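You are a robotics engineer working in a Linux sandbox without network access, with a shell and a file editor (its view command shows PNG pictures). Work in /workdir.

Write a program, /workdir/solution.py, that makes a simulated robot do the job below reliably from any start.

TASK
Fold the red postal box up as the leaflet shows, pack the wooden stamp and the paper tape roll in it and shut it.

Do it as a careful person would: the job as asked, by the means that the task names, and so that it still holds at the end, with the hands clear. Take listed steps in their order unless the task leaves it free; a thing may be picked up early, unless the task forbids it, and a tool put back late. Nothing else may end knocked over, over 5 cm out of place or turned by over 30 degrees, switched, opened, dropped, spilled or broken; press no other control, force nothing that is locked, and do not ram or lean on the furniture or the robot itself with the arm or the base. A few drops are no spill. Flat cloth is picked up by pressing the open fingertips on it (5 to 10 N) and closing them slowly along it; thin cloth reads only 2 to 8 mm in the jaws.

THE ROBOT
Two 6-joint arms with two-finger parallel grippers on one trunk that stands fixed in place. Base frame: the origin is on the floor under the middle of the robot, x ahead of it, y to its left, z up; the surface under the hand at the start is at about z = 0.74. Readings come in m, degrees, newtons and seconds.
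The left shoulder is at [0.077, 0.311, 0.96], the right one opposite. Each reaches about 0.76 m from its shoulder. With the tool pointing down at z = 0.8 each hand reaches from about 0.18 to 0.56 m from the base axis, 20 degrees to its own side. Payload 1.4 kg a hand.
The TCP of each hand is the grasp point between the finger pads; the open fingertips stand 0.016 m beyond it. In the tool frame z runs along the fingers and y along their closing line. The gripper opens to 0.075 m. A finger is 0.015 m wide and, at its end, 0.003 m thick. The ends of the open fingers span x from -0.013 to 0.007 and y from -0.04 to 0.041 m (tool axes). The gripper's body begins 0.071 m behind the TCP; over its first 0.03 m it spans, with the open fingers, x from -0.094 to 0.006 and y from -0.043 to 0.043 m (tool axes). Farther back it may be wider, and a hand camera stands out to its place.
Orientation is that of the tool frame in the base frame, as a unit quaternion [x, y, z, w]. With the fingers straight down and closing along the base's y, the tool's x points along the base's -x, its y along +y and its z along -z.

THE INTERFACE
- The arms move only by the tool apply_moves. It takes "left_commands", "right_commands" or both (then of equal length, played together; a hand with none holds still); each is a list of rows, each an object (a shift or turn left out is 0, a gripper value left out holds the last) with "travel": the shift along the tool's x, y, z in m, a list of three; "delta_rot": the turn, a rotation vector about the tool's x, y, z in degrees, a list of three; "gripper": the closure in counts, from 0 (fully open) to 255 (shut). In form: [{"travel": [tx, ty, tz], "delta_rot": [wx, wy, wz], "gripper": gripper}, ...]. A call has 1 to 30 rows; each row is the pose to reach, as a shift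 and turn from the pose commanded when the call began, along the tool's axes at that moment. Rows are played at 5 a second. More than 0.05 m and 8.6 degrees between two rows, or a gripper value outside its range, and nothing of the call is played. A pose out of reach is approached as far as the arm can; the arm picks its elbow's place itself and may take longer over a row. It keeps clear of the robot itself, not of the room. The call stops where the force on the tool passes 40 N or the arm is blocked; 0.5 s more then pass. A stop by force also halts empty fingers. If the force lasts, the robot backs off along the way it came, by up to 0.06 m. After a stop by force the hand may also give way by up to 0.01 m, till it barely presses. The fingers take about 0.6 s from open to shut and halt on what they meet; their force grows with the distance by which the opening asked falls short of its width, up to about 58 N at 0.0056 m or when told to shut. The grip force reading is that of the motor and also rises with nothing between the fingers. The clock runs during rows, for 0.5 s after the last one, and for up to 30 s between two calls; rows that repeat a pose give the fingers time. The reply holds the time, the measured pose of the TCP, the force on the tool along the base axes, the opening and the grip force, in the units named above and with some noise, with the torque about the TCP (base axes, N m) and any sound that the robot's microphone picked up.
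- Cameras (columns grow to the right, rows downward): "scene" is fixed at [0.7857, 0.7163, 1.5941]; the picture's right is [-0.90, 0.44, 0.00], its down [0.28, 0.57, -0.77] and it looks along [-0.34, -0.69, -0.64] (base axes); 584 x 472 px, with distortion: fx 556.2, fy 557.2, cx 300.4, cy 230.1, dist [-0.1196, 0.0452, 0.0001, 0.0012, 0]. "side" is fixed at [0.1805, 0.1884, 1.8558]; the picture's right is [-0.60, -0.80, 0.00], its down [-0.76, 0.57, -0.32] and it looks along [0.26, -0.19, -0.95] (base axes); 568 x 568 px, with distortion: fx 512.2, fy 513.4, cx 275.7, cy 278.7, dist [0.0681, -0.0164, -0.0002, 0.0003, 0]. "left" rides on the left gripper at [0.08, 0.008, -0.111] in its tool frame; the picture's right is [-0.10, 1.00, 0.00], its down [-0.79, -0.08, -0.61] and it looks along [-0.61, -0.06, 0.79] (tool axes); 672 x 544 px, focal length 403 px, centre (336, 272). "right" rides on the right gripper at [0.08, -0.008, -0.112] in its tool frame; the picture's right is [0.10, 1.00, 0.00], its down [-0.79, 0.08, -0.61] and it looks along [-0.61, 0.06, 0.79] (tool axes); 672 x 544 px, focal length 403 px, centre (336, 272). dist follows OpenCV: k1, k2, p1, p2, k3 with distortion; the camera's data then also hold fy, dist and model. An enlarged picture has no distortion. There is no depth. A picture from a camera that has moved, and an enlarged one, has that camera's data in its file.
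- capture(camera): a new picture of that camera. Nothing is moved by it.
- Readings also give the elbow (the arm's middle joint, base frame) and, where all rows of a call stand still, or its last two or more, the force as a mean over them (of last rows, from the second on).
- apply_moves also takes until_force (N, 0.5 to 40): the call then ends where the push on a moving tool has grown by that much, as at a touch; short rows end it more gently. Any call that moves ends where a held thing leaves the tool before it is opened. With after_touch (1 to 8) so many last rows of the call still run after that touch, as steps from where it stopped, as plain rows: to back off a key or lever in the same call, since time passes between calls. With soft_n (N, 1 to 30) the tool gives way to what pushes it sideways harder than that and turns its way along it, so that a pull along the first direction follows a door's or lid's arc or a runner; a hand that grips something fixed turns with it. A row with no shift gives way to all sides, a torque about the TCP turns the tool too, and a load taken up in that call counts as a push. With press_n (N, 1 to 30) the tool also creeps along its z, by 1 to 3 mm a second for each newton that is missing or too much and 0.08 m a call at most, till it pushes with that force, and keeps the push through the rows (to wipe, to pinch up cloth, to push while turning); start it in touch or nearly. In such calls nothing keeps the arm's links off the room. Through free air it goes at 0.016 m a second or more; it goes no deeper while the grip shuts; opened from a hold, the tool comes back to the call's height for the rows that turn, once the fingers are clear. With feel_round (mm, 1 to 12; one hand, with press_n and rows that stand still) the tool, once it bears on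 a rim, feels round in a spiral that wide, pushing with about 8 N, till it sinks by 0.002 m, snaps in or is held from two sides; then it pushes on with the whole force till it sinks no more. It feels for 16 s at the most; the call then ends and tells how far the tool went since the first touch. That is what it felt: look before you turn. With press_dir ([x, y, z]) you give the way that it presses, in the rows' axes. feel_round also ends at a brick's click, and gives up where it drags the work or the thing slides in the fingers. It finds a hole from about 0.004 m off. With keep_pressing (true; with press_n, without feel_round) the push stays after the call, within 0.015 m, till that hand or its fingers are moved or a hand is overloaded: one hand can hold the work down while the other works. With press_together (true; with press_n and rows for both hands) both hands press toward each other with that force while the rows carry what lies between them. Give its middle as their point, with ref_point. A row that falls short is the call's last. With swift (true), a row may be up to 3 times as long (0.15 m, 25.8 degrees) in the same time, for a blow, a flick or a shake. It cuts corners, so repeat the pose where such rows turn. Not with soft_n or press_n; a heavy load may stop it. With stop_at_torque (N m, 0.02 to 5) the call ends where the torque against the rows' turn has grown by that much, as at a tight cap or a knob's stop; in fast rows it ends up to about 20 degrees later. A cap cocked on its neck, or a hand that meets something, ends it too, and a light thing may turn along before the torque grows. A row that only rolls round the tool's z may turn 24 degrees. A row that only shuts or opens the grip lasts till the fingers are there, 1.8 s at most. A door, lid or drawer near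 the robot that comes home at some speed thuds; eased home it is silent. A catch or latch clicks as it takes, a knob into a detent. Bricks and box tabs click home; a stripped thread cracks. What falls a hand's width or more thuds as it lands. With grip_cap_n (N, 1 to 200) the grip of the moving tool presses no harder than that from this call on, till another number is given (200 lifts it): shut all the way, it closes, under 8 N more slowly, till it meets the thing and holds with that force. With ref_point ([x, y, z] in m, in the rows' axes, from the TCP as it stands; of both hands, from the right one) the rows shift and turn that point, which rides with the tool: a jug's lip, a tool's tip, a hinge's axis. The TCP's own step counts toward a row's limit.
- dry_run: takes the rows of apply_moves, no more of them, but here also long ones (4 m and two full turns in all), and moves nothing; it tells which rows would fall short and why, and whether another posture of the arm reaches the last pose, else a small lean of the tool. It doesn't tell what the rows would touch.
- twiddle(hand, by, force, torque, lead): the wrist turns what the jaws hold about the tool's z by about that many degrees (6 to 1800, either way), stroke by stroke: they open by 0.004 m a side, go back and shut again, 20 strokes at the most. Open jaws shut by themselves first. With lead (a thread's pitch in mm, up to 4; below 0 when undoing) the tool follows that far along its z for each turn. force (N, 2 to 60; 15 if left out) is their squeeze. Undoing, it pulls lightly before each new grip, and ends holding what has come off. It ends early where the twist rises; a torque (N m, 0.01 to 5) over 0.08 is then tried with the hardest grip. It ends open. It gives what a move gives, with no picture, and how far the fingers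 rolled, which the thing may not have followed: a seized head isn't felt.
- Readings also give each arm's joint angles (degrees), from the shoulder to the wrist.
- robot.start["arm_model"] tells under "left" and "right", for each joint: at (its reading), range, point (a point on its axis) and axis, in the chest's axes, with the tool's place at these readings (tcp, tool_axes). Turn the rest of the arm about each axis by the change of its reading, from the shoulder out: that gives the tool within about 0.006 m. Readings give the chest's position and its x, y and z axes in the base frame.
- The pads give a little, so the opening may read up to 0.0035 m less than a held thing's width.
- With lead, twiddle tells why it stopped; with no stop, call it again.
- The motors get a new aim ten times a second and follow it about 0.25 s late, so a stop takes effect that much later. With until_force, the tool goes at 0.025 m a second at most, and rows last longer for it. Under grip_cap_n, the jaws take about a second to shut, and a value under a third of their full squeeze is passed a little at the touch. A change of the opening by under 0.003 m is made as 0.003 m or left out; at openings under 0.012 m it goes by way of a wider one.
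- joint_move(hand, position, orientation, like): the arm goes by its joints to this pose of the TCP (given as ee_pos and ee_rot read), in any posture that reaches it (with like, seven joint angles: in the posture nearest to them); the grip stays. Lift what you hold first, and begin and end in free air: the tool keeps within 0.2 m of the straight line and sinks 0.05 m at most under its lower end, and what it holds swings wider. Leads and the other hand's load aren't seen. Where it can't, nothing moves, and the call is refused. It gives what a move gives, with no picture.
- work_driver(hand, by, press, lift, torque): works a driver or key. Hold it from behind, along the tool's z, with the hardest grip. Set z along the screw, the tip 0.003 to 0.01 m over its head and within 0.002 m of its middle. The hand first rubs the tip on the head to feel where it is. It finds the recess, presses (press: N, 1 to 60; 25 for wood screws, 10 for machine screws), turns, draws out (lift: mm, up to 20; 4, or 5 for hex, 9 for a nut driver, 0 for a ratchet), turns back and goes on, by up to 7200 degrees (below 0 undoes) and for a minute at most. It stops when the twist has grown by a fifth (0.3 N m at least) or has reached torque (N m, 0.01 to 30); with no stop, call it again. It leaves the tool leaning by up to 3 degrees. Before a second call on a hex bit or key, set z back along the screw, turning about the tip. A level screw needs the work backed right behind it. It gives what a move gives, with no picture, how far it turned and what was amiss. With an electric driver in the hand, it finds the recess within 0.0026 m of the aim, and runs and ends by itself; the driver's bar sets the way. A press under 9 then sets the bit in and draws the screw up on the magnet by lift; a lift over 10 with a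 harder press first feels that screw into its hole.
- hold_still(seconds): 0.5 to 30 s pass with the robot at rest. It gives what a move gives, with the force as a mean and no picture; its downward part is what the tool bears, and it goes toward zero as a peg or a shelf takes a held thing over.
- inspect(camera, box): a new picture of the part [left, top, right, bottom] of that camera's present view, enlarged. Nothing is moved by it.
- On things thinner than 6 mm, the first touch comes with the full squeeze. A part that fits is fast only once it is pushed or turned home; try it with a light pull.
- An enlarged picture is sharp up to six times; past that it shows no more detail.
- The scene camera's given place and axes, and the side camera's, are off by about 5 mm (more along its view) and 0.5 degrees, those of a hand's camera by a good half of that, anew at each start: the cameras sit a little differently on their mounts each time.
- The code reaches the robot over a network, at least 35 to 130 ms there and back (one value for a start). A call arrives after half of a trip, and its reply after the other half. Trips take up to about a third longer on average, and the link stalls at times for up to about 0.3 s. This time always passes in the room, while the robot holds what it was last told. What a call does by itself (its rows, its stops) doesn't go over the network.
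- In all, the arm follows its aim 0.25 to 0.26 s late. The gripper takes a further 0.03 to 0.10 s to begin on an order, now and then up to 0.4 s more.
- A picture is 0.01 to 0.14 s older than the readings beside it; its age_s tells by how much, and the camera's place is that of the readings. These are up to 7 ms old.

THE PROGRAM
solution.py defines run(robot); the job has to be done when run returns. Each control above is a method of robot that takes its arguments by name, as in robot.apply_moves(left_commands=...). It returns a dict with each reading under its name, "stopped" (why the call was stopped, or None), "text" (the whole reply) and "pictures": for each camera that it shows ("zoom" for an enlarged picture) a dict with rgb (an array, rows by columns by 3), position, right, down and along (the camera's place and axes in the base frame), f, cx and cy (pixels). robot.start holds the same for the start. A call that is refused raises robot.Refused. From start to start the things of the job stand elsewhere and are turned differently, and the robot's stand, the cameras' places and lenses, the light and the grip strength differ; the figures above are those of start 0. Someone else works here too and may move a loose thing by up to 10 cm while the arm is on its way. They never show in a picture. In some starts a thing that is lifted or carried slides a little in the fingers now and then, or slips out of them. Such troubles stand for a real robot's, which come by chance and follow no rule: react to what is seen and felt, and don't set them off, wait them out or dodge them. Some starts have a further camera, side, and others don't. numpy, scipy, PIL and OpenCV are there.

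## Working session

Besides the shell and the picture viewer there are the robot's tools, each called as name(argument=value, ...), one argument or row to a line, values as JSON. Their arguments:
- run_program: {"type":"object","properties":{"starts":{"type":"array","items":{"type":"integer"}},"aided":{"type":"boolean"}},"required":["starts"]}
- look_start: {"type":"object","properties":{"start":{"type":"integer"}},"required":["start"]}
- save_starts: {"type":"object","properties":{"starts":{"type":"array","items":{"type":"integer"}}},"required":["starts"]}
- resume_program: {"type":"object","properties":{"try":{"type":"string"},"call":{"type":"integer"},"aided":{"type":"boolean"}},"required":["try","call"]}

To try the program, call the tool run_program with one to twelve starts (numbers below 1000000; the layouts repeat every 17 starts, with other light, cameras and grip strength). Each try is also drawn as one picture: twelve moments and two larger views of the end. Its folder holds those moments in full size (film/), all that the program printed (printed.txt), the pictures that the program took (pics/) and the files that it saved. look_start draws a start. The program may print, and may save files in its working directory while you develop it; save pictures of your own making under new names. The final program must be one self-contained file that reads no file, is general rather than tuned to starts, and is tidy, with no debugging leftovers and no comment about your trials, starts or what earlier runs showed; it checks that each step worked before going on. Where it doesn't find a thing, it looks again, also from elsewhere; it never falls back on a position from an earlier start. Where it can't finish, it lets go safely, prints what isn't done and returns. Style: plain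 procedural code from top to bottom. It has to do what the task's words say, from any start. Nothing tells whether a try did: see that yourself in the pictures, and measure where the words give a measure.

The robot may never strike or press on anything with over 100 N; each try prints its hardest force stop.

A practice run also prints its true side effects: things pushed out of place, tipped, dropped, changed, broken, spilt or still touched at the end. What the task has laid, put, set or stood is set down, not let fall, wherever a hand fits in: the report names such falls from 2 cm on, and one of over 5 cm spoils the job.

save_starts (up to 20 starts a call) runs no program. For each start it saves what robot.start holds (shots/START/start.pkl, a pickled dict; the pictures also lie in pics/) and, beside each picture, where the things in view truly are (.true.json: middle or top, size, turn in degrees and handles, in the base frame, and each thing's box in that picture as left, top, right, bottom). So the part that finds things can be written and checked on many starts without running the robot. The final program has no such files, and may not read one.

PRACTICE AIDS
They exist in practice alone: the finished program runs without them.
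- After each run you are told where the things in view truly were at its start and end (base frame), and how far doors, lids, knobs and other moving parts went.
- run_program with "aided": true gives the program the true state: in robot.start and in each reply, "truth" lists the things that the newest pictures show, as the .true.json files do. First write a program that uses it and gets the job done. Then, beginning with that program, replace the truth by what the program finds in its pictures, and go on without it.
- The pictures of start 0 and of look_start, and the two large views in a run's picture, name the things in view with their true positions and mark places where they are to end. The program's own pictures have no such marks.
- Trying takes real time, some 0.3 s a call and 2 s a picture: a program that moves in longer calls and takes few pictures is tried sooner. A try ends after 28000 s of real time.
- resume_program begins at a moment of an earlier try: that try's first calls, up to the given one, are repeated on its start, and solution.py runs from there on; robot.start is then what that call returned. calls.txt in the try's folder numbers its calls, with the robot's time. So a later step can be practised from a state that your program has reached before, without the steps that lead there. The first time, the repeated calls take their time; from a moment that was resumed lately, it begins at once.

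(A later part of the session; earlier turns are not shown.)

run_program(
  starts=[72,73,74,75,76,77,78,79,80,81,82,83],
  aided=false,
)

```text
start 72: the program ran to its end; ended at 750 s after 370 calls; force stops 0; side effects: none; picture: runs/069_start72/film.png
truly, at the start (base frame, m): red postal box middle [0.45, -0.014, 0.741], turned -72.0 degrees; wooden stamp middle [0.509, 0.265, 0.749], turned 17.0 degrees; red postal box inside top [0.452, -0.014, 0.743], turned -72.0 degrees; paper tape roll middle [0.497, -0.227, 0.749], turned 88.0 degrees; red postal box left side middle [0.416, 0.086, 0.741], turned to -0.0 degrees (shut 90.0, open 0.0); red postal box left front ear middle [0.326, 0.056, 0.741], turned to -0.0 degrees (shut 90.0, open 0.0); red postal box left back ear middle [0.504, 0.115, 0.741], turned to 0.0 degrees (shut 90.0, open 0.0); red postal box front wall middle [0.361, -0.044, 0.741], turned to -0.0 degrees (shut 90.0, open 0.0); red postal box wall top middle [0.336, -0.053, 0.741], turned to -0.0 degrees (shut 90.0, open 0.0); red postal box left lid wing middle [0.595, 0.134, 0.741], turned to 0.0 degrees (shut 90.0, open 0.0); red postal box inner wall middle [0.31, -0.061, 0.741], turned to -0.0 degrees (shut 90.0, open 0.0); red postal box back wall middle [0.538, 0.015, 0.741], turned to -0.0 degrees (shut 90.0, open 0.0); red postal box lid middle [0.622, 0.043, 0.741], turned to -0.0 degrees (shut 90.0, open 0.0); red postal box right side middle [0.483, -0.115, 0.741], turned to -0.0 degrees (shut 90.0, open 0.0); red postal box right front ear middle [0.393, -0.144, 0.741], turned to -0.0 degrees (shut 90.0, open 0.0); red postal box right back ear middle [0.571, -0.085, 0.741], turned to 0.0 degrees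 (shut 90.0, open 0.0)
truly, at the end (base frame, m): red postal box middle [0.344, 0.001, 0.741], turned -92.0 degrees; wooden stamp middle [0.351, 0.037, 0.752], turned -45.0 degrees; red postal box inside top [0.345, 0.001, 0.743], turned -92.0 degrees; paper tape roll middle [0.35, -0.035, 0.752], turned 115.0 degrees; red postal box left side middle [0.346, 0.082, 0.766], turned to 89.8 degrees (shut 90.0, open 0.0); red postal box left lid wing middle [0.351, 0.077, 0.768], turned to 92.0 degrees (shut 90.0, open 0.0); red postal box right side middle [0.341, -0.081, 0.766], turned to 89.8 degrees (shut 90.0, open 0.0); red postal box right lid wing middle [0.347, -0.076, 0.768], turned to 91.8 degrees (shut 90.0, open 0.0); red postal box left front ear middle [0.279, 0.055, 0.766], turned to 89.6 degrees (shut 90.0, open 0.0); red postal box right front ear middle [0.276, -0.05, 0.766], turned to 89.6 degrees (shut 90.0, open 0.0); red postal box left back ear middle [0.411, 0.053, 0.766], turned to 89.4 degrees (shut 90.0, open 0.0); red postal box right back ear middle [0.408, -0.056, 0.766], turned to 89.4 degrees (shut 90.0, open 0.0); red postal box wall top middle [0.278, 0.003, 0.79], turned to 89.4 degrees (shut 90.0, open 0.0); red postal box lid middle [0.351, 0.001, 0.786], turned to 95.4 degrees (shut 90.0, open 0.0); red postal box inner wall middle [0.281, 0.002, 0.766], turned to 89.8 degrees (shut 90.0, open 0.0); red postal box front wall middle [0.274, 0.003, 0.766], turned to 89.4 degrees (shut 90.0, open 0.0)
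truly, parts that move: red postal box left side turns from 90 (shut) to 0 (open) degrees: -0 at the start, -0.2 to 143.5 on the way, 89.8 at the end; red postal box left front ear turns from 90 (shut) to 0 (open) degrees: -0 at the start, -20.5 to 149.7 on the way, 89.6 at the end; red postal box left back ear turns from 90 (shut) to 0 (open) degrees: 0 at the start, -20.4 to 152.4 on the way, 89.4 at the end; red postal box front wall turns from 90 (shut) to 0 (open) degrees: -0 at the start, -0 to 90.7 on the way, 89.4 at the end; red postal box wall top turns from 90 (shut) to 0 (open) degrees: -0 at the start, -0 to 98.1 on the way, 89.4 at the end; red postal box left lid wing turns from 90 (shut) to 0 (open) degrees: 0 at the start, 0 to 155.1 on the way, 92 at the end; red postal box inner wall turns from 90 (shut) to 0 (open) degrees: -0 at the start, -0 to 109.9 on the way, 89.8 at the end; red postal box back wall turns from 90 (shut) to 0 (open) degrees: -0 at the start, -1.1 to 90.5 on the way, 87.6 at the end
The box is folded, packed and shut.

start 73: the program ran to its end; ended at 742 s after 381 calls; force stops 0; side effects: none; picture: runs/069_start73/film.png
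truly, at the start (base frame, m): red postal box middle [0.375, -0.004, 0.741], turned -80.0 degrees; wooden stamp middle [0.376, 0.194, 0.749], turned -7.0 degrees; red postal box inside top [0.376, -0.004, 0.743], turned -80.0 degrees; paper tape roll middle [0.403, -0.221, 0.749], turned 83.0 degrees; red postal box right front ear middle [0.299, -0.124, 0.741], turned to -0.0 degrees (shut 90.0, open 0.0); red postal box right side middle [0.393, -0.108, 0.741], turned to -0.0 degrees (shut 90.0, open 0.0); red postal box right back ear middle [0.484, -0.093, 0.741], turned to 0.0 degrees (shut 90.0, open 0.0); red postal box front wall middle [0.283, -0.02, 0.741], turned to -0.0 degrees (shut 90.0, open 0.0); red postal box wall top middle [0.256, -0.025, 0.741], turned to -0.0 degrees (shut 90.0, open 0.0); red postal box inner wall middle [0.229, -0.029, 0.741], turned to 0.0 degrees (shut 90.0, open 0.0); red postal box back wall middle [0.467, 0.011, 0.741], turned to -0.0 degrees (shut 90.0, open 0.0); red postal box right lid wing middle [0.572, -0.067, 0.741], turned to 0.0 degrees (shut 90.0, open 0.0); red postal box left front ear middle [0.263, 0.084, 0.741], turned to -0.0 degrees (shut 90.0, open 0.0); red postal box left side middle [0.357, 0.1, 0.741], turned to -0.0 degrees (shut 90.0, open 0.0); red postal box lid middle [0.553, 0.026, 0.741], turned to 0.0 degrees (shut 90.0, open 0.0); red postal box left back ear middle [0.448, 0.115, 0.741], turned to 0.0 degrees (shut 90.0, open 0.0)
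truly, at the end (base frame, m): red postal box middle [0.348, 0.001, 0.741], turned -92.0 degrees; wooden stamp middle [0.355, 0.034, 0.752], turned -45.0 degrees; red postal box inside top [0.35, 0.001, 0.743], turned -92.0 degrees; paper tape roll middle [0.351, -0.036, 0.752], turned 113.0 degrees; red postal box left side middle [0.35, 0.083, 0.766], turned to 89.7 degrees (shut 90.0, open 0.0); red postal box left lid wing middle [0.355, 0.078, 0.768], turned to 90.2 degrees (shut 90.0, open 0.0); red postal box right side middle [0.346, -0.08, 0.766], turned to 89.7 degrees (shut 90.0, open 0.0); red postal box right lid wing middle [0.351, -0.076, 0.768], turned to 88.6 degrees (shut 90.0, open 0.0); red postal box left front ear middle [0.284, 0.056, 0.766], turned to 89.6 degrees (shut 90.0, open 0.0); red postal box right front ear middle [0.281, -0.049, 0.766], turned to 89.6 degrees (shut 90.0, open 0.0); red postal box left back ear middle [0.416, 0.054, 0.766], turned to 89.4 degrees (shut 90.0, open 0.0); red postal box right back ear middle [0.412, -0.055, 0.766], turned to 89.4 degrees (shut 90.0, open 0.0); red postal box wall top middle [0.282, 0.003, 0.79], turned to 88.8 degrees (shut 90.0, open 0.0); red postal box lid middle [0.355, 0.001, 0.786], turned to 95.1 degrees (shut 90.0, open 0.0); red postal box inner wall middle [0.286, 0.003, 0.766], turned to 90.4 degrees (shut 90.0, open 0.0); red postal box front wall middle [0.279, 0.003, 0.766], turned to 89.4 degrees (shut 90.0, open 0.0)
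truly, parts that move: red postal box right front ear turns from 90 (shut) to 0 (open) degrees: -0 at the start, -20.2 to 150.3 on the way, 89.6 at the end; red postal box right side turns from 90 (shut) to 0 (open) degrees: -0 at the start, -0.1 to 143.3 on the way, 89.7 at the end; red postal box right back ear turns from 90 (shut) to 0 (open) degrees: 0 at the start, -20.1 to 154.1 on the way, 89.4 at the end; red postal box front wall turns from 90 (shut) to 0 (open) degrees: -0 at the start, -0 to 91.2 on the way, 89.4 at the end; red postal box wall top turns from 90 (shut) to 0 (open) degrees: -0 at the start, -0 to 98.4 on the way, 88.8 at the end; red postal box inner wall turns from 90 (shut) to 0 (open) degrees: 0 at the start, 0 to 110.5 on the way, 90.4 at the end; red postal box back wall turns from 90 (shut) to 0 (open) degrees: -0 at the start, -1.2 to 90.5 on the way, 87.8 at the end; red postal box right lid wing turns from 90 (shut) to 0 (open) degrees: 0 at the start, 0 to 149.6 on the way, 88.6 at the end
The box is folded, packed and shut.

start 74: the program ran to its end; ended at 724 s after 376 calls; force stops 0; side effects: none; picture: runs/069_start74/film.png
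truly, at the start (base frame, m): red postal box middle [0.399, -0.035, 0.741], turned -74.0 degrees; wooden stamp middle [0.409, 0.202, 0.749], turned -27.0 degrees; red postal box inside top [0.4, -0.035, 0.743], turned -74.0 degrees; paper tape roll middle [0.395, -0.272, 0.749], turned 82.0 degrees; red postal box right front ear middle [0.338, -0.163, 0.741], turned to -0.0 degrees (shut 90.0, open 0.0); red postal box right side middle [0.429, -0.136, 0.741], turned to -0.0 degrees (shut 90.0, open 0.0); red postal box front wall middle [0.309, -0.061, 0.741], turned to -0.0 degrees (shut 90.0, open 0.0); red postal box wall top middle [0.283, -0.069, 0.741], turned to -0.0 degrees (shut 90.0, open 0.0); red postal box inner wall middle [0.257, -0.077, 0.741], turned to -0.0 degrees (shut 90.0, open 0.0); red postal box right back ear middle [0.518, -0.11, 0.741], turned to 0.0 degrees (shut 90.0, open 0.0); red postal box back wall middle [0.488, -0.009, 0.741], turned to -0.0 degrees (shut 90.0, open 0.0); red postal box left front ear middle [0.278, 0.039, 0.741], turned to -0.0 degrees (shut 90.0, open 0.0); red postal box left side middle [0.369, 0.066, 0.741], turned to -0.0 degrees (shut 90.0, open 0.0); red postal box right lid wing middle [0.602, -0.074, 0.741], turned to 0.0 degrees (shut 90.0, open 0.0); red postal box left back ear middle [0.458, 0.092, 0.741], turned to 0.0 degrees (shut 90.0, open 0.0); red postal box lid middle [0.573, 0.016, 0.741], turned to -0.0 degrees (shut 90.0, open 0.0)
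truly, at the end (base frame, m): red postal box middle [0.328, 0.001, 0.741], turned -90.0 degrees; wooden stamp middle [0.335, 0.034, 0.752], turned -45.0 degrees; red postal box inside top [0.33, 0.001, 0.743], turned -90.0 degrees; paper tape roll middle [0.336, -0.033, 0.752], turned 123.0 degrees; red postal box right side middle [0.328, -0.081, 0.766], turned to 89.7 degrees (shut 90.0, open 0.0); red postal box left side middle [0.328, 0.083, 0.766], turned to 89.7 degrees (shut 90.0, open 0.0); red postal box left lid wing middle [0.333, 0.079, 0.768], turned to 87.8 degrees (shut 90.0, open 0.0); red postal box right lid wing middle [0.333, -0.075, 0.768], turned to 93.9 degrees (shut 90.0, open 0.0); red postal box right front ear middle [0.262, -0.052, 0.766], turned to 89.6 degrees (shut 90.0, open 0.0); red postal box left front ear middle [0.262, 0.053, 0.766], turned to 89.6 degrees (shut 90.0, open 0.0); red postal box right back ear middle [0.394, -0.054, 0.766], turned to 89.4 degrees (shut 90.0, open 0.0); red postal box left back ear middle [0.394, 0.056, 0.766], turned to 89.4 degrees (shut 90.0, open 0.0); red postal box wall top middle [0.262, 0.001, 0.79], turned to 89.6 degrees (shut 90.0, open 0.0); red postal box lid middle [0.335, 0.001, 0.786], turned to 95.1 degrees (shut 90.0, open 0.0); red postal box inner wall middle [0.266, 0.001, 0.766], turned to 89.5 degrees (shut 90.0, open 0.0); red postal box front wall middle [0.259, 0.001, 0.766], turned to 89.4 degrees (shut 90.0, open 0.0)
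truly, parts that move: red postal box right front ear turns from 90 (shut) to 0 (open) degrees: -0 at the start, -30.3 to 154.1 on the way, 89.6 at the end; red postal box right side turns from 90 (shut) to 0 (open) degrees: -0 at the start, -0.1 to 147.3 on the way, 89.7 at the end; red postal box front wall turns from 90 (shut) to 0 (open) degrees: -0 at the start, -0.1 to 90.6 on the way, 89.4 at the end; red postal box wall top turns from 90 (shut) to 0 (open) degrees: -0 at the start, -0 to 98.2 on the way, 89.6 at the end; red postal box inner wall turns from 90 (shut) to 0 (open) degrees: -0 at the start, -0 to 107.5 on the way, 89.5 at the end; red postal box right back ear turns from 90 (shut) to 0 (open) degrees: 0 at the start, -30.2 to 153.2 on the way, 89.4 at the end; red postal box back wall turns from 90 (shut) to 0 (open) degrees: -0 at the start, -1.2 to 90.5 on the way, 87.8 at the end; red postal box left front ear turns from 90 (shut) to 0 (open) degrees: -0 at the start, -27.9 to 153.3 on the way, 89.6 at the end
The box is folded, packed and shut.

start 75: the program ran to its end; ended at 742 s after 377 calls; force stops 0; side effects: none; picture: runs/069_start75/film.png
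truly, at the start (base frame, m): red postal box middle [0.345, -0.131, 0.741], turned -74.0 degrees; wooden stamp middle [0.348, 0.16, 0.749], turned 21.0 degrees; red postal box inside top [0.347, -0.131, 0.743], turned -74.0 degrees; paper tape roll middle [0.344, -0.333, 0.749], turned 90.0 degrees; red postal box left side middle [0.316, -0.03, 0.741], turned to -0.0 degrees (shut 90.0, open 0.0); red postal box left front ear middle [0.225, -0.057, 0.741], turned to -0.0 degrees (shut 90.0, open 0.0); red postal box left back ear middle [0.405, -0.004, 0.741], turned to 0.0 degrees (shut 90.0, open 0.0); red postal box front wall middle [0.256, -0.157, 0.741], turned to -0.0 degrees (shut 90.0, open 0.0); red postal box right front ear middle [0.284, -0.259, 0.741], turned to -0.0 degrees (shut 90.0, open 0.0); red postal box wall top middle [0.229, -0.165, 0.741], turned to -0.0 degrees (shut 90.0, open 0.0); red postal box right side middle [0.375, -0.233, 0.741], turned to -0.0 degrees (shut 90.0, open 0.0); red postal box inner wall middle [0.203, -0.173, 0.741], turned to 0.0 degrees (shut 90.0, open 0.0); red postal box back wall middle [0.435, -0.105, 0.741], turned to -0.0 degrees (shut 90.0, open 0.0); red postal box left lid wing middle [0.496, 0.011, 0.741], turned to 0.0 degrees (shut 90.0, open 0.0); red postal box right back ear middle [0.464, -0.207, 0.741], turned to 0.0 degrees (shut 90.0, open 0.0); red postal box lid middle [0.519, -0.081, 0.741], turned to 0.0 degrees (shut 90.0, open 0.0)
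truly, at the end (base frame, m): red postal box middle [0.318, 0.001, 0.741], turned -91.0 degrees; wooden stamp middle [0.326, 0.033, 0.752], turned -46.0 degrees; red postal box inside top [0.319, 0.001, 0.743], turned -91.0 degrees; paper tape roll middle [0.326, -0.033, 0.752], turned 130.0 degrees; red postal box left side middle [0.319, 0.082, 0.766], turned to 89.7 degrees (shut 90.0, open 0.0); red postal box left lid wing middle [0.323, 0.078, 0.768], turned to 87.8 degrees (shut 90.0, open 0.0); red postal box right side middle [0.316, -0.081, 0.766], turned to 89.7 degrees (shut 90.0, open 0.0); red postal box right lid wing middle [0.321, -0.075, 0.768], turned to 93.3 degrees (shut 90.0, open 0.0); red postal box left front ear middle [0.252, 0.054, 0.766], turned to 89.6 degrees (shut 90.0, open 0.0); red postal box right front ear middle [0.251, -0.051, 0.766], turned to 89.6 degrees (shut 90.0, open 0.0); red postal box left back ear middle [0.384, 0.054, 0.766], turned to 89.5 degrees (shut 90.0, open 0.0); red postal box right back ear middle [0.383, -0.055, 0.766], turned to 89.5 degrees (shut 90.0, open 0.0); red postal box wall top middle [0.251, 0.002, 0.79], turned to 89.3 degrees (shut 90.0, open 0.0); red postal box lid middle [0.324, 0.001, 0.786], turned to 94.7 degrees (shut 90.0, open 0.0); red postal box inner wall middle [0.255, 0.002, 0.766], turned to 89.8 degrees (shut 90.0, open 0.0); red postal box front wall middle [0.248, 0.002, 0.766], turned to 89.4 degrees (shut 90.0, open 0.0)
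truly, parts that move: red postal box left side turns from 90 (shut) to 0 (open) degrees: -0 at the start, -0.2 to 147 on the way, 89.7 at the end; red postal box left front ear turns from 90 (shut) to 0 (open) degrees: -0 at the start, -29.2 to 154.1 on the way, 89.6 at the end; red postal box left back ear turns from 90 (shut) to 0 (open) degrees: 0 at the start, -29.1 to 152.7 on the way, 89.5 at the end; red postal box front wall turns from 90 (shut) to 0 (open) degrees: -0 at the start, -0 to 90.6 on the way, 89.4 at the end; red postal box right front ear turns from 90 (shut) to 0 (open) degrees: -0 at the start, -29 to 153.4 on the way, 89.6 at the end; red postal box wall top turns from 90 (shut) to 0 (open) degrees: -0 at the start, -0 to 98.3 on the way, 89.3 at the end; red postal box right side turns from 90 (shut) to 0 (open) degrees: -0 at the start, -0.2 to 147 on the way, 89.7 at the end; red postal box inner wall turns from 90 (shut) to 0 (open) degrees: 0 at the start, 0 to 105.3 on the way, 89.8 at the end
The box is folded, packed and shut.

start 76: the program ran to its end; ended at 809 s after 414 calls; force stops 0; side effects: none; picture: runs/069_start76/film.png
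truly, at the start (base frame, m): red postal box middle [0.364, -0.018, 0.741], turned -103.0 degrees; wooden stamp middle [0.376, 0.206, 0.749], turned -4.0 degrees; red postal box inside top [0.366, -0.018, 0.743], turned -103.0 degrees; paper tape roll middle [0.413, -0.249, 0.749], turned 94.0 degrees; red postal box left front ear middle [0.296, 0.107, 0.741], turned to -0.0 degrees (shut 90.0, open 0.0); red postal box left side middle [0.388, 0.085, 0.741], turned to -0.0 degrees (shut 90.0, open 0.0); red postal box right side middle [0.34, -0.12, 0.741], turned to -0.0 degrees (shut 90.0, open 0.0); red postal box right front ear middle [0.248, -0.099, 0.741], turned to -0.0 degrees (shut 90.0, open 0.0); red postal box front wall middle [0.273, 0.004, 0.741], turned to -0.0 degrees (shut 90.0, open 0.0); red postal box wall top middle [0.247, 0.01, 0.741], turned to -0.0 degrees (shut 90.0, open 0.0); red postal box inner wall middle [0.22, 0.016, 0.741], turned to 0.0 degrees (shut 90.0, open 0.0); red postal box right back ear middle [0.43, -0.141, 0.741], turned to 0.0 degrees (shut 90.0, open 0.0); red postal box left back ear middle [0.479, 0.064, 0.741], turned to 0.0 degrees (shut 90.0, open 0.0); red postal box back wall middle [0.455, -0.039, 0.741], turned to -0.0 degrees (shut 90.0, open 0.0); red postal box right lid wing middle [0.522, -0.152, 0.741], turned to 0.0 degrees (shut 90.0, open 0.0); red postal box left lid wing middle [0.565, 0.033, 0.741], turned to 0.0 degrees (shut 90.0, open 0.0)
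truly, at the end (base frame, m): red postal box middle [0.334, 0.003, 0.741], turned -91.0 degrees; wooden stamp middle [0.342, 0.035, 0.752], turned -45.0 degrees; red postal box inside top [0.336, 0.003, 0.743], turned -91.0 degrees; paper tape roll middle [0.341, -0.033, 0.752], turned 122.0 degrees; red postal box left side middle [0.336, 0.084, 0.766], turned to 89.5 degrees (shut 90.0, open 0.0); red postal box left lid wing middle [0.339, 0.08, 0.768], turned to 87.8 degrees (shut 90.0, open 0.0); red postal box right side middle [0.333, -0.079, 0.766], turned to 89.5 degrees (shut 90.0, open 0.0); red postal box right lid wing middle [0.336, -0.074, 0.768], turned to 90.3 degrees (shut 90.0, open 0.0); red postal box left front ear middle [0.269, 0.056, 0.766], turned to 89.6 degrees (shut 90.0, open 0.0); red postal box right front ear middle [0.268, -0.049, 0.766], turned to 89.6 degrees (shut 90.0, open 0.0); red postal box left back ear middle [0.401, 0.056, 0.766], turned to 89.6 degrees (shut 90.0, open 0.0); red postal box right back ear middle [0.399, -0.053, 0.766], turned to 89.6 degrees (shut 90.0, open 0.0); red postal box wall top middle [0.268, 0.004, 0.79], turned to 88.8 degrees (shut 90.0, open 0.0); red postal box lid middle [0.339, 0.003, 0.786], turned to 93.0 degrees (shut 90.0, open 0.0); red postal box inner wall middle [0.272, 0.004, 0.766], turned to 90.4 degrees (shut 90.0, open 0.0); red postal box front wall middle [0.265, 0.004, 0.766], turned to 89.4 degrees (shut 90.0, open 0.0)
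truly, parts that move: red postal box left front ear turns from 90 (shut) to 0 (open) degrees: -0 at the start, -27.9 to 153.5 on the way, 89.6 at the end; red postal box left side turns from 90 (shut) to 0 (open) degrees: -0 at the start, -0.1 to 146.6 on the way, 89.5 at the end; red postal box right side turns from 90 (shut) to 0 (open) degrees: -0 at the start, -0.1 to 147.2 on the way, 89.5 at the end; red postal box right front ear turns from 90 (shut) to 0 (open) degrees: -0 at the start, -30 to 154 on the way, 89.6 at the end; red postal box front wall turns from 90 (shut) to 0 (open) degrees: -0 at the start, -0 to 90.6 on the way, 89.4 at the end; red postal box wall top turns from 90 (shut) to 0 (open) degrees: -0 at the start, -0 to 98.3 on the way, 88.8 at the end; red postal box inner wall turns from 90 (shut) to 0 (open) degrees: 0 at the start, 0 to 110.9 on the way, 90.4 at the end; red postal box right back ear turns from 90 (shut) to 0 (open) degrees: 0 at the start, -30 to 154.5 on the way, 89.6 at the end
The box is folded, packed and shut.

start 77: the program ran to its end; ended at 718 s after 365 calls; force stops 0; side effects: none; picture: runs/069_start77/film.png
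truly, at the start (base frame, m): red postal box middle [0.446, -0.043, 0.741], turned -103.0 degrees; wooden stamp middle [0.468, 0.207, 0.749], turned -33.0 degrees; red postal box inside top [0.447, -0.043, 0.743], turned -103.0 degrees; paper tape roll middle [0.451, -0.23, 0.749], turned 103.0 degrees
truly, at the end (base frame, m): red postal box middle [0.336, 0.003, 0.741], turned -93.0 degrees; wooden stamp middle [0.346, 0.033, 0.752], turned -46.0 degrees; red postal box inside top [0.337, 0.002, 0.743], turned -93.0 degrees; paper tape roll middle [0.342, -0.032, 0.752], turned 128.0 degrees; red postal box left side middle [0.34, 0.084, 0.766], turned to 89.6 degrees (shut 90.0, open 0.0); red postal box left lid wing middle [0.344, 0.08, 0.768], turned to 87.8 degrees (shut 90.0, open 0.0); red postal box right side middle [0.331, -0.079, 0.766], turned to 89.6 degrees (shut 90.0, open 0.0); red postal box right lid wing middle [0.335, -0.075, 0.768], turned to 88.2 degrees (shut 90.0, open 0.0); red postal box left front ear middle [0.273, 0.059, 0.766], turned to 89.6 degrees (shut 90.0, open 0.0); red postal box right front ear middle [0.267, -0.046, 0.766], turned to 89.6 degrees (shut 90.0, open 0.0); red postal box left back ear middle [0.405, 0.054, 0.766], turned to 89.5 degrees (shut 90.0, open 0.0); red postal box right back ear middle [0.399, -0.056, 0.766], turned to 89.5 degrees (shut 90.0, open 0.0); red postal box wall top middle [0.27, 0.006, 0.79], turned to 89.7 degrees (shut 90.0, open 0.0); red postal box front wall middle [0.267, 0.006, 0.766], turned to 89.4 degrees (shut 90.0, open 0.0); red postal box inner wall middle [0.274, 0.006, 0.766], turned to 89.5 degrees (shut 90.0, open 0.0); red postal box lid flap middle [0.277, 0.006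, 0.763], turned to 86.4 degrees (shut 90.0, open 0.0)
truly, parts that move: red postal box right front ear turns from 90 (shut) to 0 (open) degrees: -0 at the start, -28.1 to 153.1 on the way, 89.6 at the end; red postal box right side turns from 90 (shut) to 0 (open) degrees: -0 at the start, -0.2 to 146.8 on the way, 89.6 at the end; red postal box left front ear turns from 90 (shut) to 0 (open) degrees: -0 at the start, -28.5 to 152.7 on the way, 89.6 at the end; red postal box right back ear turns from 90 (shut) to 0 (open) degrees: 0 at the start, -28.1 to 151.4 on the way, 89.5 at the end; red postal box front wall turns from 90 (shut) to 0 (open) degrees: -0 at the start, -0 to 90.6 on the way, 89.4 at the end; red postal box left side turns from 90 (shut) to 0 (open) degrees: -0 at the start, -0.2 to 146.9 on the way, 89.6 at the end; red postal box wall top turns from 90 (shut) to 0 (open) degrees: -0 at the start, -0 to 98.3 on the way, 89.7 at the end; red postal box back wall turns from 90 (shut) to 0 (open) degrees: -0 at the start, -1.3 to 90.5 on the way, 89.3 at the end
The box is folded, packed and shut.

start 78: the program ran to its end; ended at 749 s after 387 calls; force stops 0; side effects: none; picture: runs/069_start78/film.png
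truly, at the start (base frame, m): red postal box middle [0.394, 0.025, 0.741], turned -73.0 degrees; wooden stamp middle [0.403, 0.278, 0.749], turned 21.0 degrees; red postal box inside top [0.396, 0.025, 0.743], turned -73.0 degrees; paper tape roll middle [0.442, -0.165, 0.749], turned 117.0 degrees; red postal box right front ear middle [0.335, -0.104, 0.741], turned to -0.0 degrees (shut 90.0, open 0.0); red postal box right side middle [0.425, -0.076, 0.741], turned to -0.0 degrees (shut 90.0, open 0.0); red postal box wall top middle [0.279, -0.011, 0.741], turned to -0.0 degrees (shut 90.0, open 0.0); red postal box front wall middle [0.305, -0.003, 0.741], turned to -0.0 degrees (shut 90.0, open 0.0); red postal box inner wall middle [0.253, -0.019, 0.741], turned to -0.0 degrees (shut 90.0, open 0.0); red postal box right back ear middle [0.514, -0.049, 0.741], turned to 0.0 degrees (shut 90.0, open 0.0); red postal box left front ear middle [0.272, 0.098, 0.741], turned to -0.0 degrees (shut 90.0, open 0.0); red postal box back wall middle [0.483, 0.052, 0.741], turned to -0.0 degrees (shut 90.0, open 0.0); red postal box left side middle [0.363, 0.126, 0.741], turned to -0.0 degrees (shut 90.0, open 0.0); red postal box right lid wing middle [0.598, -0.012, 0.741], turned to 0.0 degrees (shut 90.0, open 0.0); red postal box left back ear middle [0.452, 0.153, 0.741], turned to 0.0 degrees (shut 90.0, open 0.0); red postal box lid middle [0.567, 0.078, 0.741], turned to -0.0 degrees (shut 90.0, open 0.0)
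truly, at the end (base frame, m): red postal box middle [0.338, 0.017, 0.741], turned -86.0 degrees; wooden stamp middle [0.343, 0.051, 0.752], turned -40.0 degrees; red postal box inside top [0.34, 0.017, 0.743], turned -86.0 degrees; paper tape roll middle [0.351, -0.016, 0.752], turned 146.0 degrees; red postal box left side middle [0.332, 0.098, 0.766], turned to 89.5 degrees (shut 90.0, open 0.0); red postal box left lid wing middle [0.336, 0.095, 0.768], turned to 87.8 degrees (shut 90.0, open 0.0); red postal box right side middle [0.344, -0.065, 0.766], turned to 89.5 degrees (shut 90.0, open 0.0); red postal box right lid wing middle [0.347, -0.06, 0.768], turned to 87.8 degrees (shut 90.0, open 0.0); red postal box left front ear middle [0.269, 0.065, 0.766], turned to 89.6 degrees (shut 90.0, open 0.0); red postal box right front ear middle [0.276, -0.04, 0.766], turned to 89.6 degrees (shut 90.0, open 0.0); red postal box left back ear middle [0.4, 0.076, 0.766], turned to 89.7 degrees (shut 90.0, open 0.0); red postal box right back ear middle [0.408, -0.033, 0.766], turned to 89.7 degrees (shut 90.0, open 0.0); red postal box wall top middle [0.272, 0.012, 0.79], turned to 88.6 degrees (shut 90.0, open 0.0); red postal box lid middle [0.343, 0.017, 0.786], turned to 92.9 degrees (shut 90.0, open 0.0); red postal box inner wall middle [0.276, 0.012, 0.766], turned to 90.5 degrees (shut 90.0, open 0.0); red postal box front wall middle [0.269, 0.012, 0.766], turned to 89.4 degrees (shut 90.0, open 0.0)
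truly, parts that move: red postal box right front ear turns from 90 (shut) to 0 (open) degrees: -0 at the start, -20.1 to 149.8 on the way, 89.6 at the end; red postal box right side turns from 90 (shut) to 0 (open) degrees: -0 at the start, -0.1 to 143.3 on the way, 89.5 at the end; red postal box wall top turns from 90 (shut) to 0 (open) degrees: -0 at the start, -0 to 98.2 on the way, 88.6 at the end; red postal box front wall turns from 90 (shut) to 0 (open) degrees: -0 at the start, -0 to 90.6 on the way, 89.4 at the end; red postal box inner wall turns from 90 (shut) to 0 (open) degrees: -0 at the start, -0 to 110.4 on the way, 90.5 at the end; red postal box right back ear turns from 90 (shut) to 0 (open) degrees: 0 at the start, -20.1 to 154 on the way, 89.7 at the end; red postal box left front ear turns from 90 (shut) to 0 (open) degrees: -0 at the start, -28.1 to 154.3 on the way, 89.6 at the end; red postal box back wall turns from 90 (shut) to 0 (open) degrees: -0 at the start, -1.1 to 90.5 on the way, 90.1 at the end
The box is folded, packed and shut.

start 79: the program ran to its end; ended at 754 s after 380 calls; force stops 0; side effects: none; picture: runs/069_start79/film.png
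truly, at the start (base frame, m): red postal box middle [0.365, -0.066, 0.741], turned -98.0 degrees; wooden stamp middle [0.341, 0.121, 0.749], turned 8.0 degrees; red postal box inside top [0.367, -0.066, 0.743], turned -98.0 degrees; paper tape roll middle [0.344, -0.369, 0.749], turned 75.0 degrees; red postal box left front ear middle [0.286, 0.052, 0.741], turned to -0.0 degrees (shut 90.0, open 0.0); red postal box wall top middle [0.245, -0.049, 0.741], turned to -0.0 degrees (shut 90.0, open 0.0); red postal box front wall middle [0.273, -0.053, 0.741], turned to -0.0 degrees (shut 90.0, open 0.0); red postal box left side middle [0.38, 0.039, 0.741], turned to -0.0 degrees (shut 90.0, open 0.0); red postal box inner wall middle [0.219, -0.046, 0.741], turned to 0.0 degrees (shut 90.0, open 0.0); red postal box left back ear middle [0.471, 0.026, 0.741], turned to 0.0 degrees (shut 90.0, open 0.0); red postal box right front ear middle [0.256, -0.157, 0.741], turned to -0.0 degrees (shut 90.0, open 0.0); red postal box back wall middle [0.457, -0.079, 0.741], turned to -0.0 degrees (shut 90.0, open 0.0); red postal box right side middle [0.35, -0.171, 0.741], turned to -0.0 degrees (shut 90.0, open 0.0); red postal box left lid wing middle [0.561, 0.002, 0.741], turned to 0.0 degrees (shut 90.0, open 0.0); red postal box right back ear middle [0.442, -0.183, 0.741], turned to 0.0 degrees (shut 90.0, open 0.0); red postal box lid middle [0.544, -0.091, 0.741], turned to 0.0 degrees (shut 90.0, open 0.0)
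truly, at the end (base frame, m): red postal box middle [0.327, 0.0, 0.741], turned -92.0 degrees; wooden stamp middle [0.336, 0.033, 0.752], turned -46.0 degrees; red postal box inside top [0.329, 0.0, 0.743], turned -92.0 degrees; paper tape roll middle [0.332, -0.036, 0.752], turned 132.0 degrees; red postal box left side middle [0.33, 0.082, 0.766], turned to 89.7 degrees (shut 90.0, open 0.0); red postal box left lid wing middle [0.335, 0.078, 0.768], turned to 87.8 degrees (shut 90.0, open 0.0); red postal box right side middle [0.325, -0.081, 0.766], turned to 89.7 degrees (shut 90.0, open 0.0); red postal box right lid wing middle [0.33, -0.077, 0.768], turned to 87.8 degrees (shut 90.0, open 0.0); red postal box left front ear middle [0.263, 0.055, 0.766], turned to 89.6 degrees (shut 90.0, open 0.0); red postal box right front ear middle [0.26, -0.05, 0.766], turned to 89.6 degrees (shut 90.0, open 0.0); red postal box left back ear middle [0.395, 0.053, 0.766], turned to 89.4 degrees (shut 90.0, open 0.0); red postal box right back ear middle [0.391, -0.056, 0.766], turned to 89.4 degrees (shut 90.0, open 0.0); red postal box wall top middle [0.261, 0.003, 0.79], turned to 89.1 degrees (shut 90.0, open 0.0); red postal box lid middle [0.334, 0.0, 0.786], turned to 95.3 degrees (shut 90.0, open 0.0); red postal box inner wall middle [0.265, 0.002, 0.766], turned to 90.0 degrees (shut 90.0, open 0.0); red postal box front wall middle [0.258, 0.003, 0.766], turned to 89.4 degrees (shut 90.0, open 0.0)
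truly, parts that move: red postal box left front ear turns from 90 (shut) to 0 (open) degrees: -0 at the start, -25.7 to 152.5 on the way, 89.6 at the end; red postal box wall top turns from 90 (shut) to 0 (open) degrees: -0 at the start, -0 to 98.3 on the way, 89.1 at the end; red postal box front wall turns from 90 (shut) to 0 (open) degrees: -0 at the start, -0 to 90.6 on the way, 89.4 at the end; red postal box left side turns from 90 (shut) to 0 (open) degrees: -0 at the start, -0.1 to 145.4 on the way, 89.7 at the end; red postal box inner wall turns from 90 (shut) to 0 (open) degrees: 0 at the start, 0 to 110.1 on the way, 90 at the end; red postal box left back ear turns from 90 (shut) to 0 (open) degrees: 0 at the start, -25.7 to 153.1 on the way, 89.4 at the end; red postal box right front ear turns from 90 (shut) to 0 (open) degrees: -0 at the start, -25.7 to 152.3 on the way, 89.6 at the end; red postal box back wall turns from 90 (shut) to 0 (open) degrees: -0 at the start, -3.2 to 90.5 on the way, 87.6 at the end
The box is folded, packed and shut.

start 80: the program ran to its end; ended at 800 s after 399 calls; force stops 0; side effects: none; picture: runs/069_start80/film.png
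truly, at the start (base frame, m): red postal box middle [0.376, -0.19, 0.741], turned -80.0 degrees; wooden stamp middle [0.394, 0.104, 0.749], turned -7.0 degrees; red postal box inside top [0.378, -0.19, 0.743], turned -80.0 degrees; paper tape roll middle [0.38, -0.372, 0.749], turned 86.0 degrees; red postal box left front ear middle [0.264, -0.104, 0.741], turned to -0.0 degrees (shut 90.0, open 0.0); red postal box left side middle [0.357, -0.086, 0.741], turned to -0.0 degrees (shut 90.0, open 0.0); red postal box left back ear middle [0.448, -0.07, 0.741], turned to 0.0 degrees (shut 90.0, open 0.0); red postal box front wall middle [0.284, -0.207, 0.741], turned to -0.0 degrees (shut 90.0, open 0.0); red postal box wall top middle [0.257, -0.212, 0.741], turned to -0.0 degrees (shut 90.0, open 0.0); red postal box inner wall middle [0.231, -0.217, 0.741], turned to 0.0 degrees (shut 90.0, open 0.0); red postal box back wall middle [0.468, -0.173, 0.741], turned to -0.0 degrees (shut 90.0, open 0.0); red postal box left lid wing middle [0.54, -0.063, 0.741], turned to 0.0 degrees (shut 90.0, open 0.0); red postal box right front ear middle [0.302, -0.311, 0.741], turned to -0.0 degrees (shut 90.0, open 0.0); red postal box lid middle [0.554, -0.157, 0.741], turned to 0.0 degrees (shut 90.0, open 0.0); red postal box right side middle [0.395, -0.294, 0.741], turned to -0.0 degrees (shut 90.0, open 0.0); red postal box right back ear middle [0.486, -0.277, 0.741], turned to 0.0 degrees (shut 90.0, open 0.0)
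truly, at the end (base frame, m): red postal box middle [0.331, 0.005, 0.741], turned -91.0 degrees; wooden stamp middle [0.339, 0.037, 0.752], turned -45.0 degrees; red postal box inside top [0.333, 0.005, 0.743], turned -91.0 degrees; red postal box left side middle [0.332, 0.087, 0.766], turned to 89.7 degrees (shut 90.0, open 0.0); red postal box left lid wing middle [0.337, 0.082, 0.768], turned to 90.5 degrees (shut 90.0, open 0.0); red postal box right side middle [0.33, -0.077, 0.766], turned to 89.7 degrees (shut 90.0, open 0.0); red postal box right lid wing middle [0.335, -0.071, 0.768], turned to 93.9 degrees (shut 90.0, open 0.0); red postal box left front ear middle [0.266, 0.058, 0.766], turned to 89.6 degrees (shut 90.0, open 0.0); red postal box right front ear middle [0.264, -0.047, 0.766], turned to 89.6 degrees (shut 90.0, open 0.0); red postal box left back ear middle [0.398, 0.059, 0.766], turned to 89.4 degrees (shut 90.0, open 0.0); red postal box right back ear middle [0.396, -0.05, 0.766], turned to 89.4 degrees (shut 90.0, open 0.0); red postal box wall top middle [0.265, 0.006, 0.79], turned to 89.4 degrees (shut 90.0, open 0.0); red postal box lid middle [0.338, 0.005, 0.786], turned to 95.1 degrees (shut 90.0, open 0.0); red postal box inner wall middle [0.269, 0.006, 0.766], turned to 89.7 degrees (shut 90.0, open 0.0); red postal box front wall middle [0.262, 0.006, 0.766], turned to 89.4 degrees (shut 90.0, open 0.0); red postal box lid flap middle [0.273, 0.006, 0.763], turned to 84.6 degrees (shut 90.0, open 0.0)
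truly, parts that move: red postal box left front ear turns from 90 (shut) to 0 (open) degrees: -0 at the start, -22.8 to 152.2 on the way, 89.6 at the end; red postal box left side turns from 90 (shut) to 0 (open) degrees: -0 at the start, -0.1 to 144.3 on the way, 89.7 at the end; red postal box left back ear turns from 90 (shut) to 0 (open) degrees: 0 at the start, -22.8 to 152.1 on the way, 89.4 at the end; red postal box front wall turns from 90 (shut) to 0 (open) degrees: -0 at the start, -0.1 to 90.6 on the way, 89.4 at the end; red postal box wall top turns from 90 (shut) to 0 (open) degrees: -0 at the start, -0 to 98.2 on the way, 89.4 at the end; red postal box inner wall turns from 90 (shut) to 0 (open) degrees: 0 at the start, 0 to 110.7 on the way, 89.7 at the end; red postal box back wall turns from 90 (shut) to 0 (open) degrees: -0 at the start, -1.1 to 90.5 on the way, 87.8 at the end; red postal box left lid wing turns from 90 (shut) to 0 (open) degrees: 0 at the start, 0 to 152.3 on the way, 90.5 at the end
The box is folded, packed and shut.

start 81: the program ran to its end; ended at 732 s after 374 calls; force stops 0; side effects: none; picture: runs/069_start81/film.png
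truly, at the start (base frame, m): red postal box middle [0.439, 0.011, 0.741], turned -97.0 degrees; wooden stamp middle [0.509, 0.242, 0.749], turned 15.0 degrees; red postal box inside top [0.441, 0.011, 0.743], turned -97.0 degrees; paper tape roll middle [0.52, -0.21, 0.749], turned 89.0 degrees; red postal box left front ear middle [0.358, 0.128, 0.741], turned to -0.0 degrees (shut 90.0, open 0.0)
truly, at the end (base frame, m): red postal box middle [0.335, 0.014, 0.741], turned -88.0 degrees; wooden stamp middle [0.341, 0.048, 0.752], turned -41.0 degrees; red postal box inside top [0.336, 0.014, 0.743], turned -88.0 degrees; paper tape roll middle [0.343, -0.021, 0.752], turned 117.0 degrees; red postal box left side middle [0.332, 0.096, 0.766], turned to 89.7 degrees (shut 90.0, open 0.0); red postal box left lid wing middle [0.337, 0.091, 0.768], turned to 90.8 degrees (shut 90.0, open 0.0); red postal box right side middle [0.338, -0.067, 0.766], turned to 89.7 degrees (shut 90.0, open 0.0); red postal box right lid wing middle [0.342, -0.063, 0.768], turned to 90.4 degrees (shut 90.0, open 0.0); red postal box left front ear middle [0.267, 0.064, 0.766], turned to 89.6 degrees (shut 90.0, open 0.0); red postal box right front ear middle [0.271, -0.041, 0.766], turned to 89.6 degrees (shut 90.0, open 0.0); red postal box left back ear middle [0.399, 0.071, 0.766], turned to 89.4 degrees (shut 90.0, open 0.0); red postal box right back ear middle [0.403, -0.038, 0.766], turned to 89.4 degrees (shut 90.0, open 0.0); red postal box wall top middle [0.269, 0.012, 0.79], turned to 89.5 degrees (shut 90.0, open 0.0); red postal box lid middle [0.341, 0.014, 0.786], turned to 95.0 degrees (shut 90.0, open 0.0); red postal box inner wall middle [0.272, 0.012,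 0.766], turned to 89.7 degrees (shut 90.0, open 0.0); red postal box front wall middle [0.265, 0.012, 0.766], turned to 89.4 degrees (shut 90.0, open 0.0)
truly, parts that move: red postal box left front ear turns from 90 (shut) to 0 (open) degrees: -0 at the start, -25.7 to 150.2 on the way, 89.6 at the end; red postal box right front ear turns from 90 (shut) to 0 (open) degrees: -0 at the start, -19.2 to 152 on the way, 89.6 at the end; red postal box left side turns from 90 (shut) to 0 (open) degrees: -0 at the start, -0.1 to 145.4 on the way, 89.7 at the end; red postal box right side turns from 90 (shut) to 0 (open) degrees: -0 at the start, -0.1 to 143 on the way, 89.7 at the end; red postal box inner wall turns from 90 (shut) to 0 (open) degrees: -0 at the start, -0 to 107.4 on the way, 89.7 at the end; red postal box wall top turns from 90 (shut) to 0 (open) degrees: -0 at the start, -0 to 98.4 on the way, 89.5 at the end; red postal box right back ear turns from 90 (shut) to 0 (open) degrees: 0 at the start, -19.1 to 154.1 on the way, 89.4 at the end; red postal box front wall turns from 90 (shut) to 0 (open) degrees: -0 at the start, -0 to 90.8 on the way, 89.4 at the end
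The box is folded, packed and shut.

start 82: the program ran to its end; ended at 744 s after 367 calls; force stops 0; side effects: none; picture: runs/069_start82/film.png
truly, at the start (base frame, m): red postal box middle [0.296, 0.003, 0.741], turned -89.0 degrees; wooden stamp middle [0.328, 0.205, 0.749], turned 24.0 degrees; red postal box inside top [0.298, 0.003, 0.743], turned -89.0 degrees; paper tape roll middle [0.352, -0.279, 0.749], turned 60.0 degrees; red postal box left side middle [0.294, 0.109, 0.741], turned to -0.0 degrees (shut 90.0, open 0.0); red postal box right side middle [0.297, -0.103, 0.741], turned to -0.0 degrees (shut 90.0, open 0.0); red postal box left back ear middle [0.387, 0.11, 0.741], turned to 0.0 degrees (shut 90.0, open 0.0); red postal box right back ear middle [0.39, -0.101, 0.741], turned to 0.0 degrees (shut 90.0, open 0.0); red postal box back wall middle [0.389, 0.004, 0.741], turned to -0.0 degrees (shut 90.0, open 0.0); red postal box right front ear middle [0.203, -0.104, 0.741], turned to -0.0 degrees (shut 90.0, open 0.0); red postal box left front ear middle [0.199, 0.107, 0.741], turned to -0.0 degrees (shut 90.0, open 0.0); red postal box left lid wing middle [0.479, 0.101, 0.741], turned to 0.0 degrees (shut 90.0, open 0.0); red postal box front wall middle [0.203, 0.001, 0.741], turned to -0.0 degrees (shut 90.0, open 0.0); red postal box right lid wing middle [0.482, -0.089, 0.741], turned to 0.0 degrees (shut 90.0, open 0.0); red postal box lid middle [0.477, 0.005, 0.741], turned to -0.0 degrees (shut 90.0, open 0.0); red postal box wall top middle [0.175, 0.001, 0.741], turned to -0.0 degrees (shut 90.0, open 0.0)
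truly, at the end (base frame, m): red postal box middle [0.337, 0.008, 0.741], turned -91.0 degrees; wooden stamp middle [0.346, 0.039, 0.752], turned -45.0 degrees; red postal box inside top [0.339, 0.008, 0.743], turned -91.0 degrees; paper tape roll middle [0.345, -0.028, 0.752], turned 105.0 degrees; red postal box left side middle [0.339, 0.09, 0.766], turned to 89.6 degrees (shut 90.0, open 0.0); red postal box left lid wing middle [0.343, 0.086, 0.768], turned to 87.8 degrees (shut 90.0, open 0.0); red postal box right side middle [0.335, -0.074, 0.766], turned to 89.6 degrees (shut 90.0, open 0.0); red postal box left front ear middle [0.273, 0.062, 0.766], turned to 89.6 degrees (shut 90.0, open 0.0); red postal box right lid wing middle [0.339, -0.069, 0.768], turned to 91.4 degrees (shut 90.0, open 0.0); red postal box left back ear middle [0.404, 0.061, 0.766], turned to 89.5 degrees (shut 90.0, open 0.0); red postal box right front ear middle [0.27, -0.043, 0.766], turned to 89.6 degrees (shut 90.0, open 0.0); red postal box right back ear middle [0.402, -0.048, 0.766], turned to 89.5 degrees (shut 90.0, open 0.0); red postal box wall top middle [0.271, 0.01, 0.79], turned to 86.4 degrees (shut 90.0, open 0.0); red postal box lid middle [0.343, 0.008, 0.786], turned to 93.7 degrees (shut 90.0, open 0.0); red postal box inner wall middle [0.275, 0.009, 0.766], turned to 92.7 degrees (shut 90.0, open 0.0); red postal box front wall middle [0.268, 0.01, 0.766], turned to 89.4 degrees (shut 90.0, open 0.0)
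truly, parts that move: red postal box left side turns from 90 (shut) to 0 (open) degrees: -0 at the start, -0.1 to 143.4 on the way, 89.6 at the end; red postal box right side turns from 90 (shut) to 0 (open) degrees: -0 at the start, -0.1 to 146.7 on the way, 89.6 at the end; red postal box left back ear turns from 90 (shut) to 0 (open) degrees: 0 at the start, -20.2 to 155.5 on the way, 89.5 at the end; red postal box right back ear turns from 90 (shut) to 0 (open) degrees: 0 at the start, -27.9 to 154.7 on the way, 89.5 at the end; red postal box back wall turns from 90 (shut) to 0 (open) degrees: -0 at the start, -3.3 to 90.5 on the way, 89.2 at the end; red postal box right front ear turns from 90 (shut) to 0 (open) degrees: -0 at the start, -27.9 to 152.7 on the way, 89.6 at the end; red postal box left front ear turns from 90 (shut) to 0 (open) degrees: -0 at the start, -20.2 to 150.3 on the way, 89.6 at the end; red postal box left lid wing turns from 90 (shut) to 0 (open) degrees: 0 at the start, 0 to 142.7 on the way, 87.8 at the end
The box is folded, packed and shut.

start 83: the program ran to its end; ended at 764 s after 397 calls; force stops 0; side effects: none; picture: runs/069_start83/film.png
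truly, at the start (base frame, m): red postal box middle [0.456, -0.052, 0.741], turned -69.0 degrees; wooden stamp middle [0.41, 0.122, 0.749], turned 22.0 degrees; red postal box inside top [0.457, -0.051, 0.743], turned -69.0 degrees; paper tape roll middle [0.394, -0.327, 0.749], turned 122.0 degrees; red postal box right front ear middle [0.404, -0.184, 0.741], turned to -0.0 degrees (shut 90.0, open 0.0)
truly, at the end (base frame, m): red postal box middle [0.346, 0.012, 0.741], turned -89.0 degrees; wooden stamp middle [0.353, 0.045, 0.752], turned -41.0 degrees; red postal box inside top [0.348, 0.012, 0.743], turned -89.0 degrees; paper tape roll middle [0.353, -0.024, 0.752], turned 165.0 degrees; red postal box left side middle [0.345, 0.093, 0.766], turned to 89.7 degrees (shut 90.0, open 0.0); red postal box left lid wing middle [0.349, 0.089, 0.768], turned to 90.0 degrees (shut 90.0, open 0.0); red postal box right side middle [0.347, -0.07, 0.766], turned to 89.7 degrees (shut 90.0, open 0.0); red postal box right lid wing middle [0.351, -0.065, 0.768], turned to 89.2 degrees (shut 90.0, open 0.0); red postal box left front ear middle [0.279, 0.063, 0.766], turned to 89.6 degrees (shut 90.0, open 0.0); red postal box right front ear middle [0.281, -0.041, 0.766], turned to 89.6 degrees (shut 90.0, open 0.0); red postal box left back ear middle [0.411, 0.067, 0.766], turned to 89.5 degrees (shut 90.0, open 0.0); red postal box right back ear middle [0.412, -0.042, 0.766], turned to 89.5 degrees (shut 90.0, open 0.0); red postal box wall top middle [0.28, 0.011, 0.79], turned to 88.8 degrees (shut 90.0, open 0.0); red postal box lid middle [0.352, 0.012, 0.786], turned to 94.6 degrees (shut 90.0, open 0.0); red postal box front wall middle [0.277, 0.011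, 0.766], turned to 89.4 degrees (shut 90.0, open 0.0); red postal box inner wall middle [0.284, 0.011, 0.766], turned to 90.4 degrees (shut 90.0, open 0.0)
truly, parts that move: red postal box right front ear turns from 90 (shut) to 0 (open) degrees: -0 at the start, -27.9 to 150.3 on the way, 89.6 at the end; red postal box inner wall turns from 90 (shut) to 0 (open) degrees: 0 at the start, 0 to 110.2 on the way, 90.4 at the end; red postal box wall top turns from 90 (shut) to 0 (open) degrees: -0 at the start, -0 to 98.3 on the way, 88.8 at the end; red postal box front wall turns from 90 (shut) to 0 (open) degrees: -0 at the start, -0 to 90.6 on the way, 89.4 at the end; red postal box right side turns from 90 (shut) to 0 (open) degrees: -0 at the start, -0.1 to 146.3 on the way, 89.7 at the end; red postal box left side turns from 90 (shut) to 0 (open) degrees: -0 at the start, -0.2 to 146.6 on the way, 89.7 at the end; red postal box left front ear turns from 90 (shut) to 0 (open) degrees: -0 at the start, -27.9 to 153.8 on the way, 89.6 at the end; red postal box back wall turns from 90 (shut) to 0 (open) degrees: -0 at the start, -1.2 to 90.5 on the way, 88.4 at the end
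The box is folded, packed and shut.
```

```bash
cd /workdir && cat endpic.py; ls runs/069_start80 runs/069_start80/pics | head -100; cat runs/069_start*/printed.txt | sort | uniq -c
```

```text
import sys,glob,pickle,cv2,numpy as np
rows=[]
for r in sys.argv[1:]:
    f=sorted(glob.glob(f'/workdir/runs/{r}/pics/*_left.png'))[-1]; g=sorted(glob.glob(f'/workdir/runs/{r}/pics/*_right.png'))[-1]
    ims=[cv2.resize(cv2.imread(x)[30:270,150:520],None,fx=1.7,fy=1.7) for x in (f,g)]
    cv2.putText(ims[0],r,(5,20),0,0.6,(0,255,255),2); rows.append(np.hstack(ims))
cv2.imwrite('/tmp/a.png',np.vstack(rows))
runs/069_start80:
calls.txt
film
film.png
pics
printed.txt
solution.py

runs/069_start80/pics:
000_left.json
000_left.png
000_right.json
000_right.png
000_scene.json
000_scene.png
000_side.json
000_side.png
003_scene.json
003_scene.png
004_side.json
004_side.png
007_left.json
007_left.png
009_left.json
009_left.png
012_left.json
012_left.png
014_left.json
014_left.png
018_right.json
018_right.png
021_right.json
021_right.png
023_right.json
023_right.png
026_right.json
026_right.png
030_left.json
030_left.png
031_right.json
031_right.png
033_left.json
033_left.png
035_left.json
035_left.png
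048_left.json
048_left.png
052_right.json
052_right.png
054_right.json
054_right.png
066_right.json
066_right.png
082_scene.json
082_scene.png
083_side.json
083_side.png
085_left.json
085_left.png
088_left.json
088_left.png
090_left.json
090_left.png
092_left.json
092_left.png
095_left.json
095_left.png
097_left.json
097_left.png
100_left.json
100_left.png
102_left.json
102_left.png
106_right.json
106_right.png
108_right.json
108_right.png
110_right.json
110_right.png
113_right.json
113_right.png
115_right.json
115_right.png
117_right.json
117_right.png
120_right.json
120_right.png
122_right.json
122_right.png
126_left.json
126_left.png
127_right.json
127_right.png
146_left.json
146_left.png
147_right.json
147_right.png
166_left.json
166_left.png
167_right.json
     12 The box is folded, packed and shut.
```

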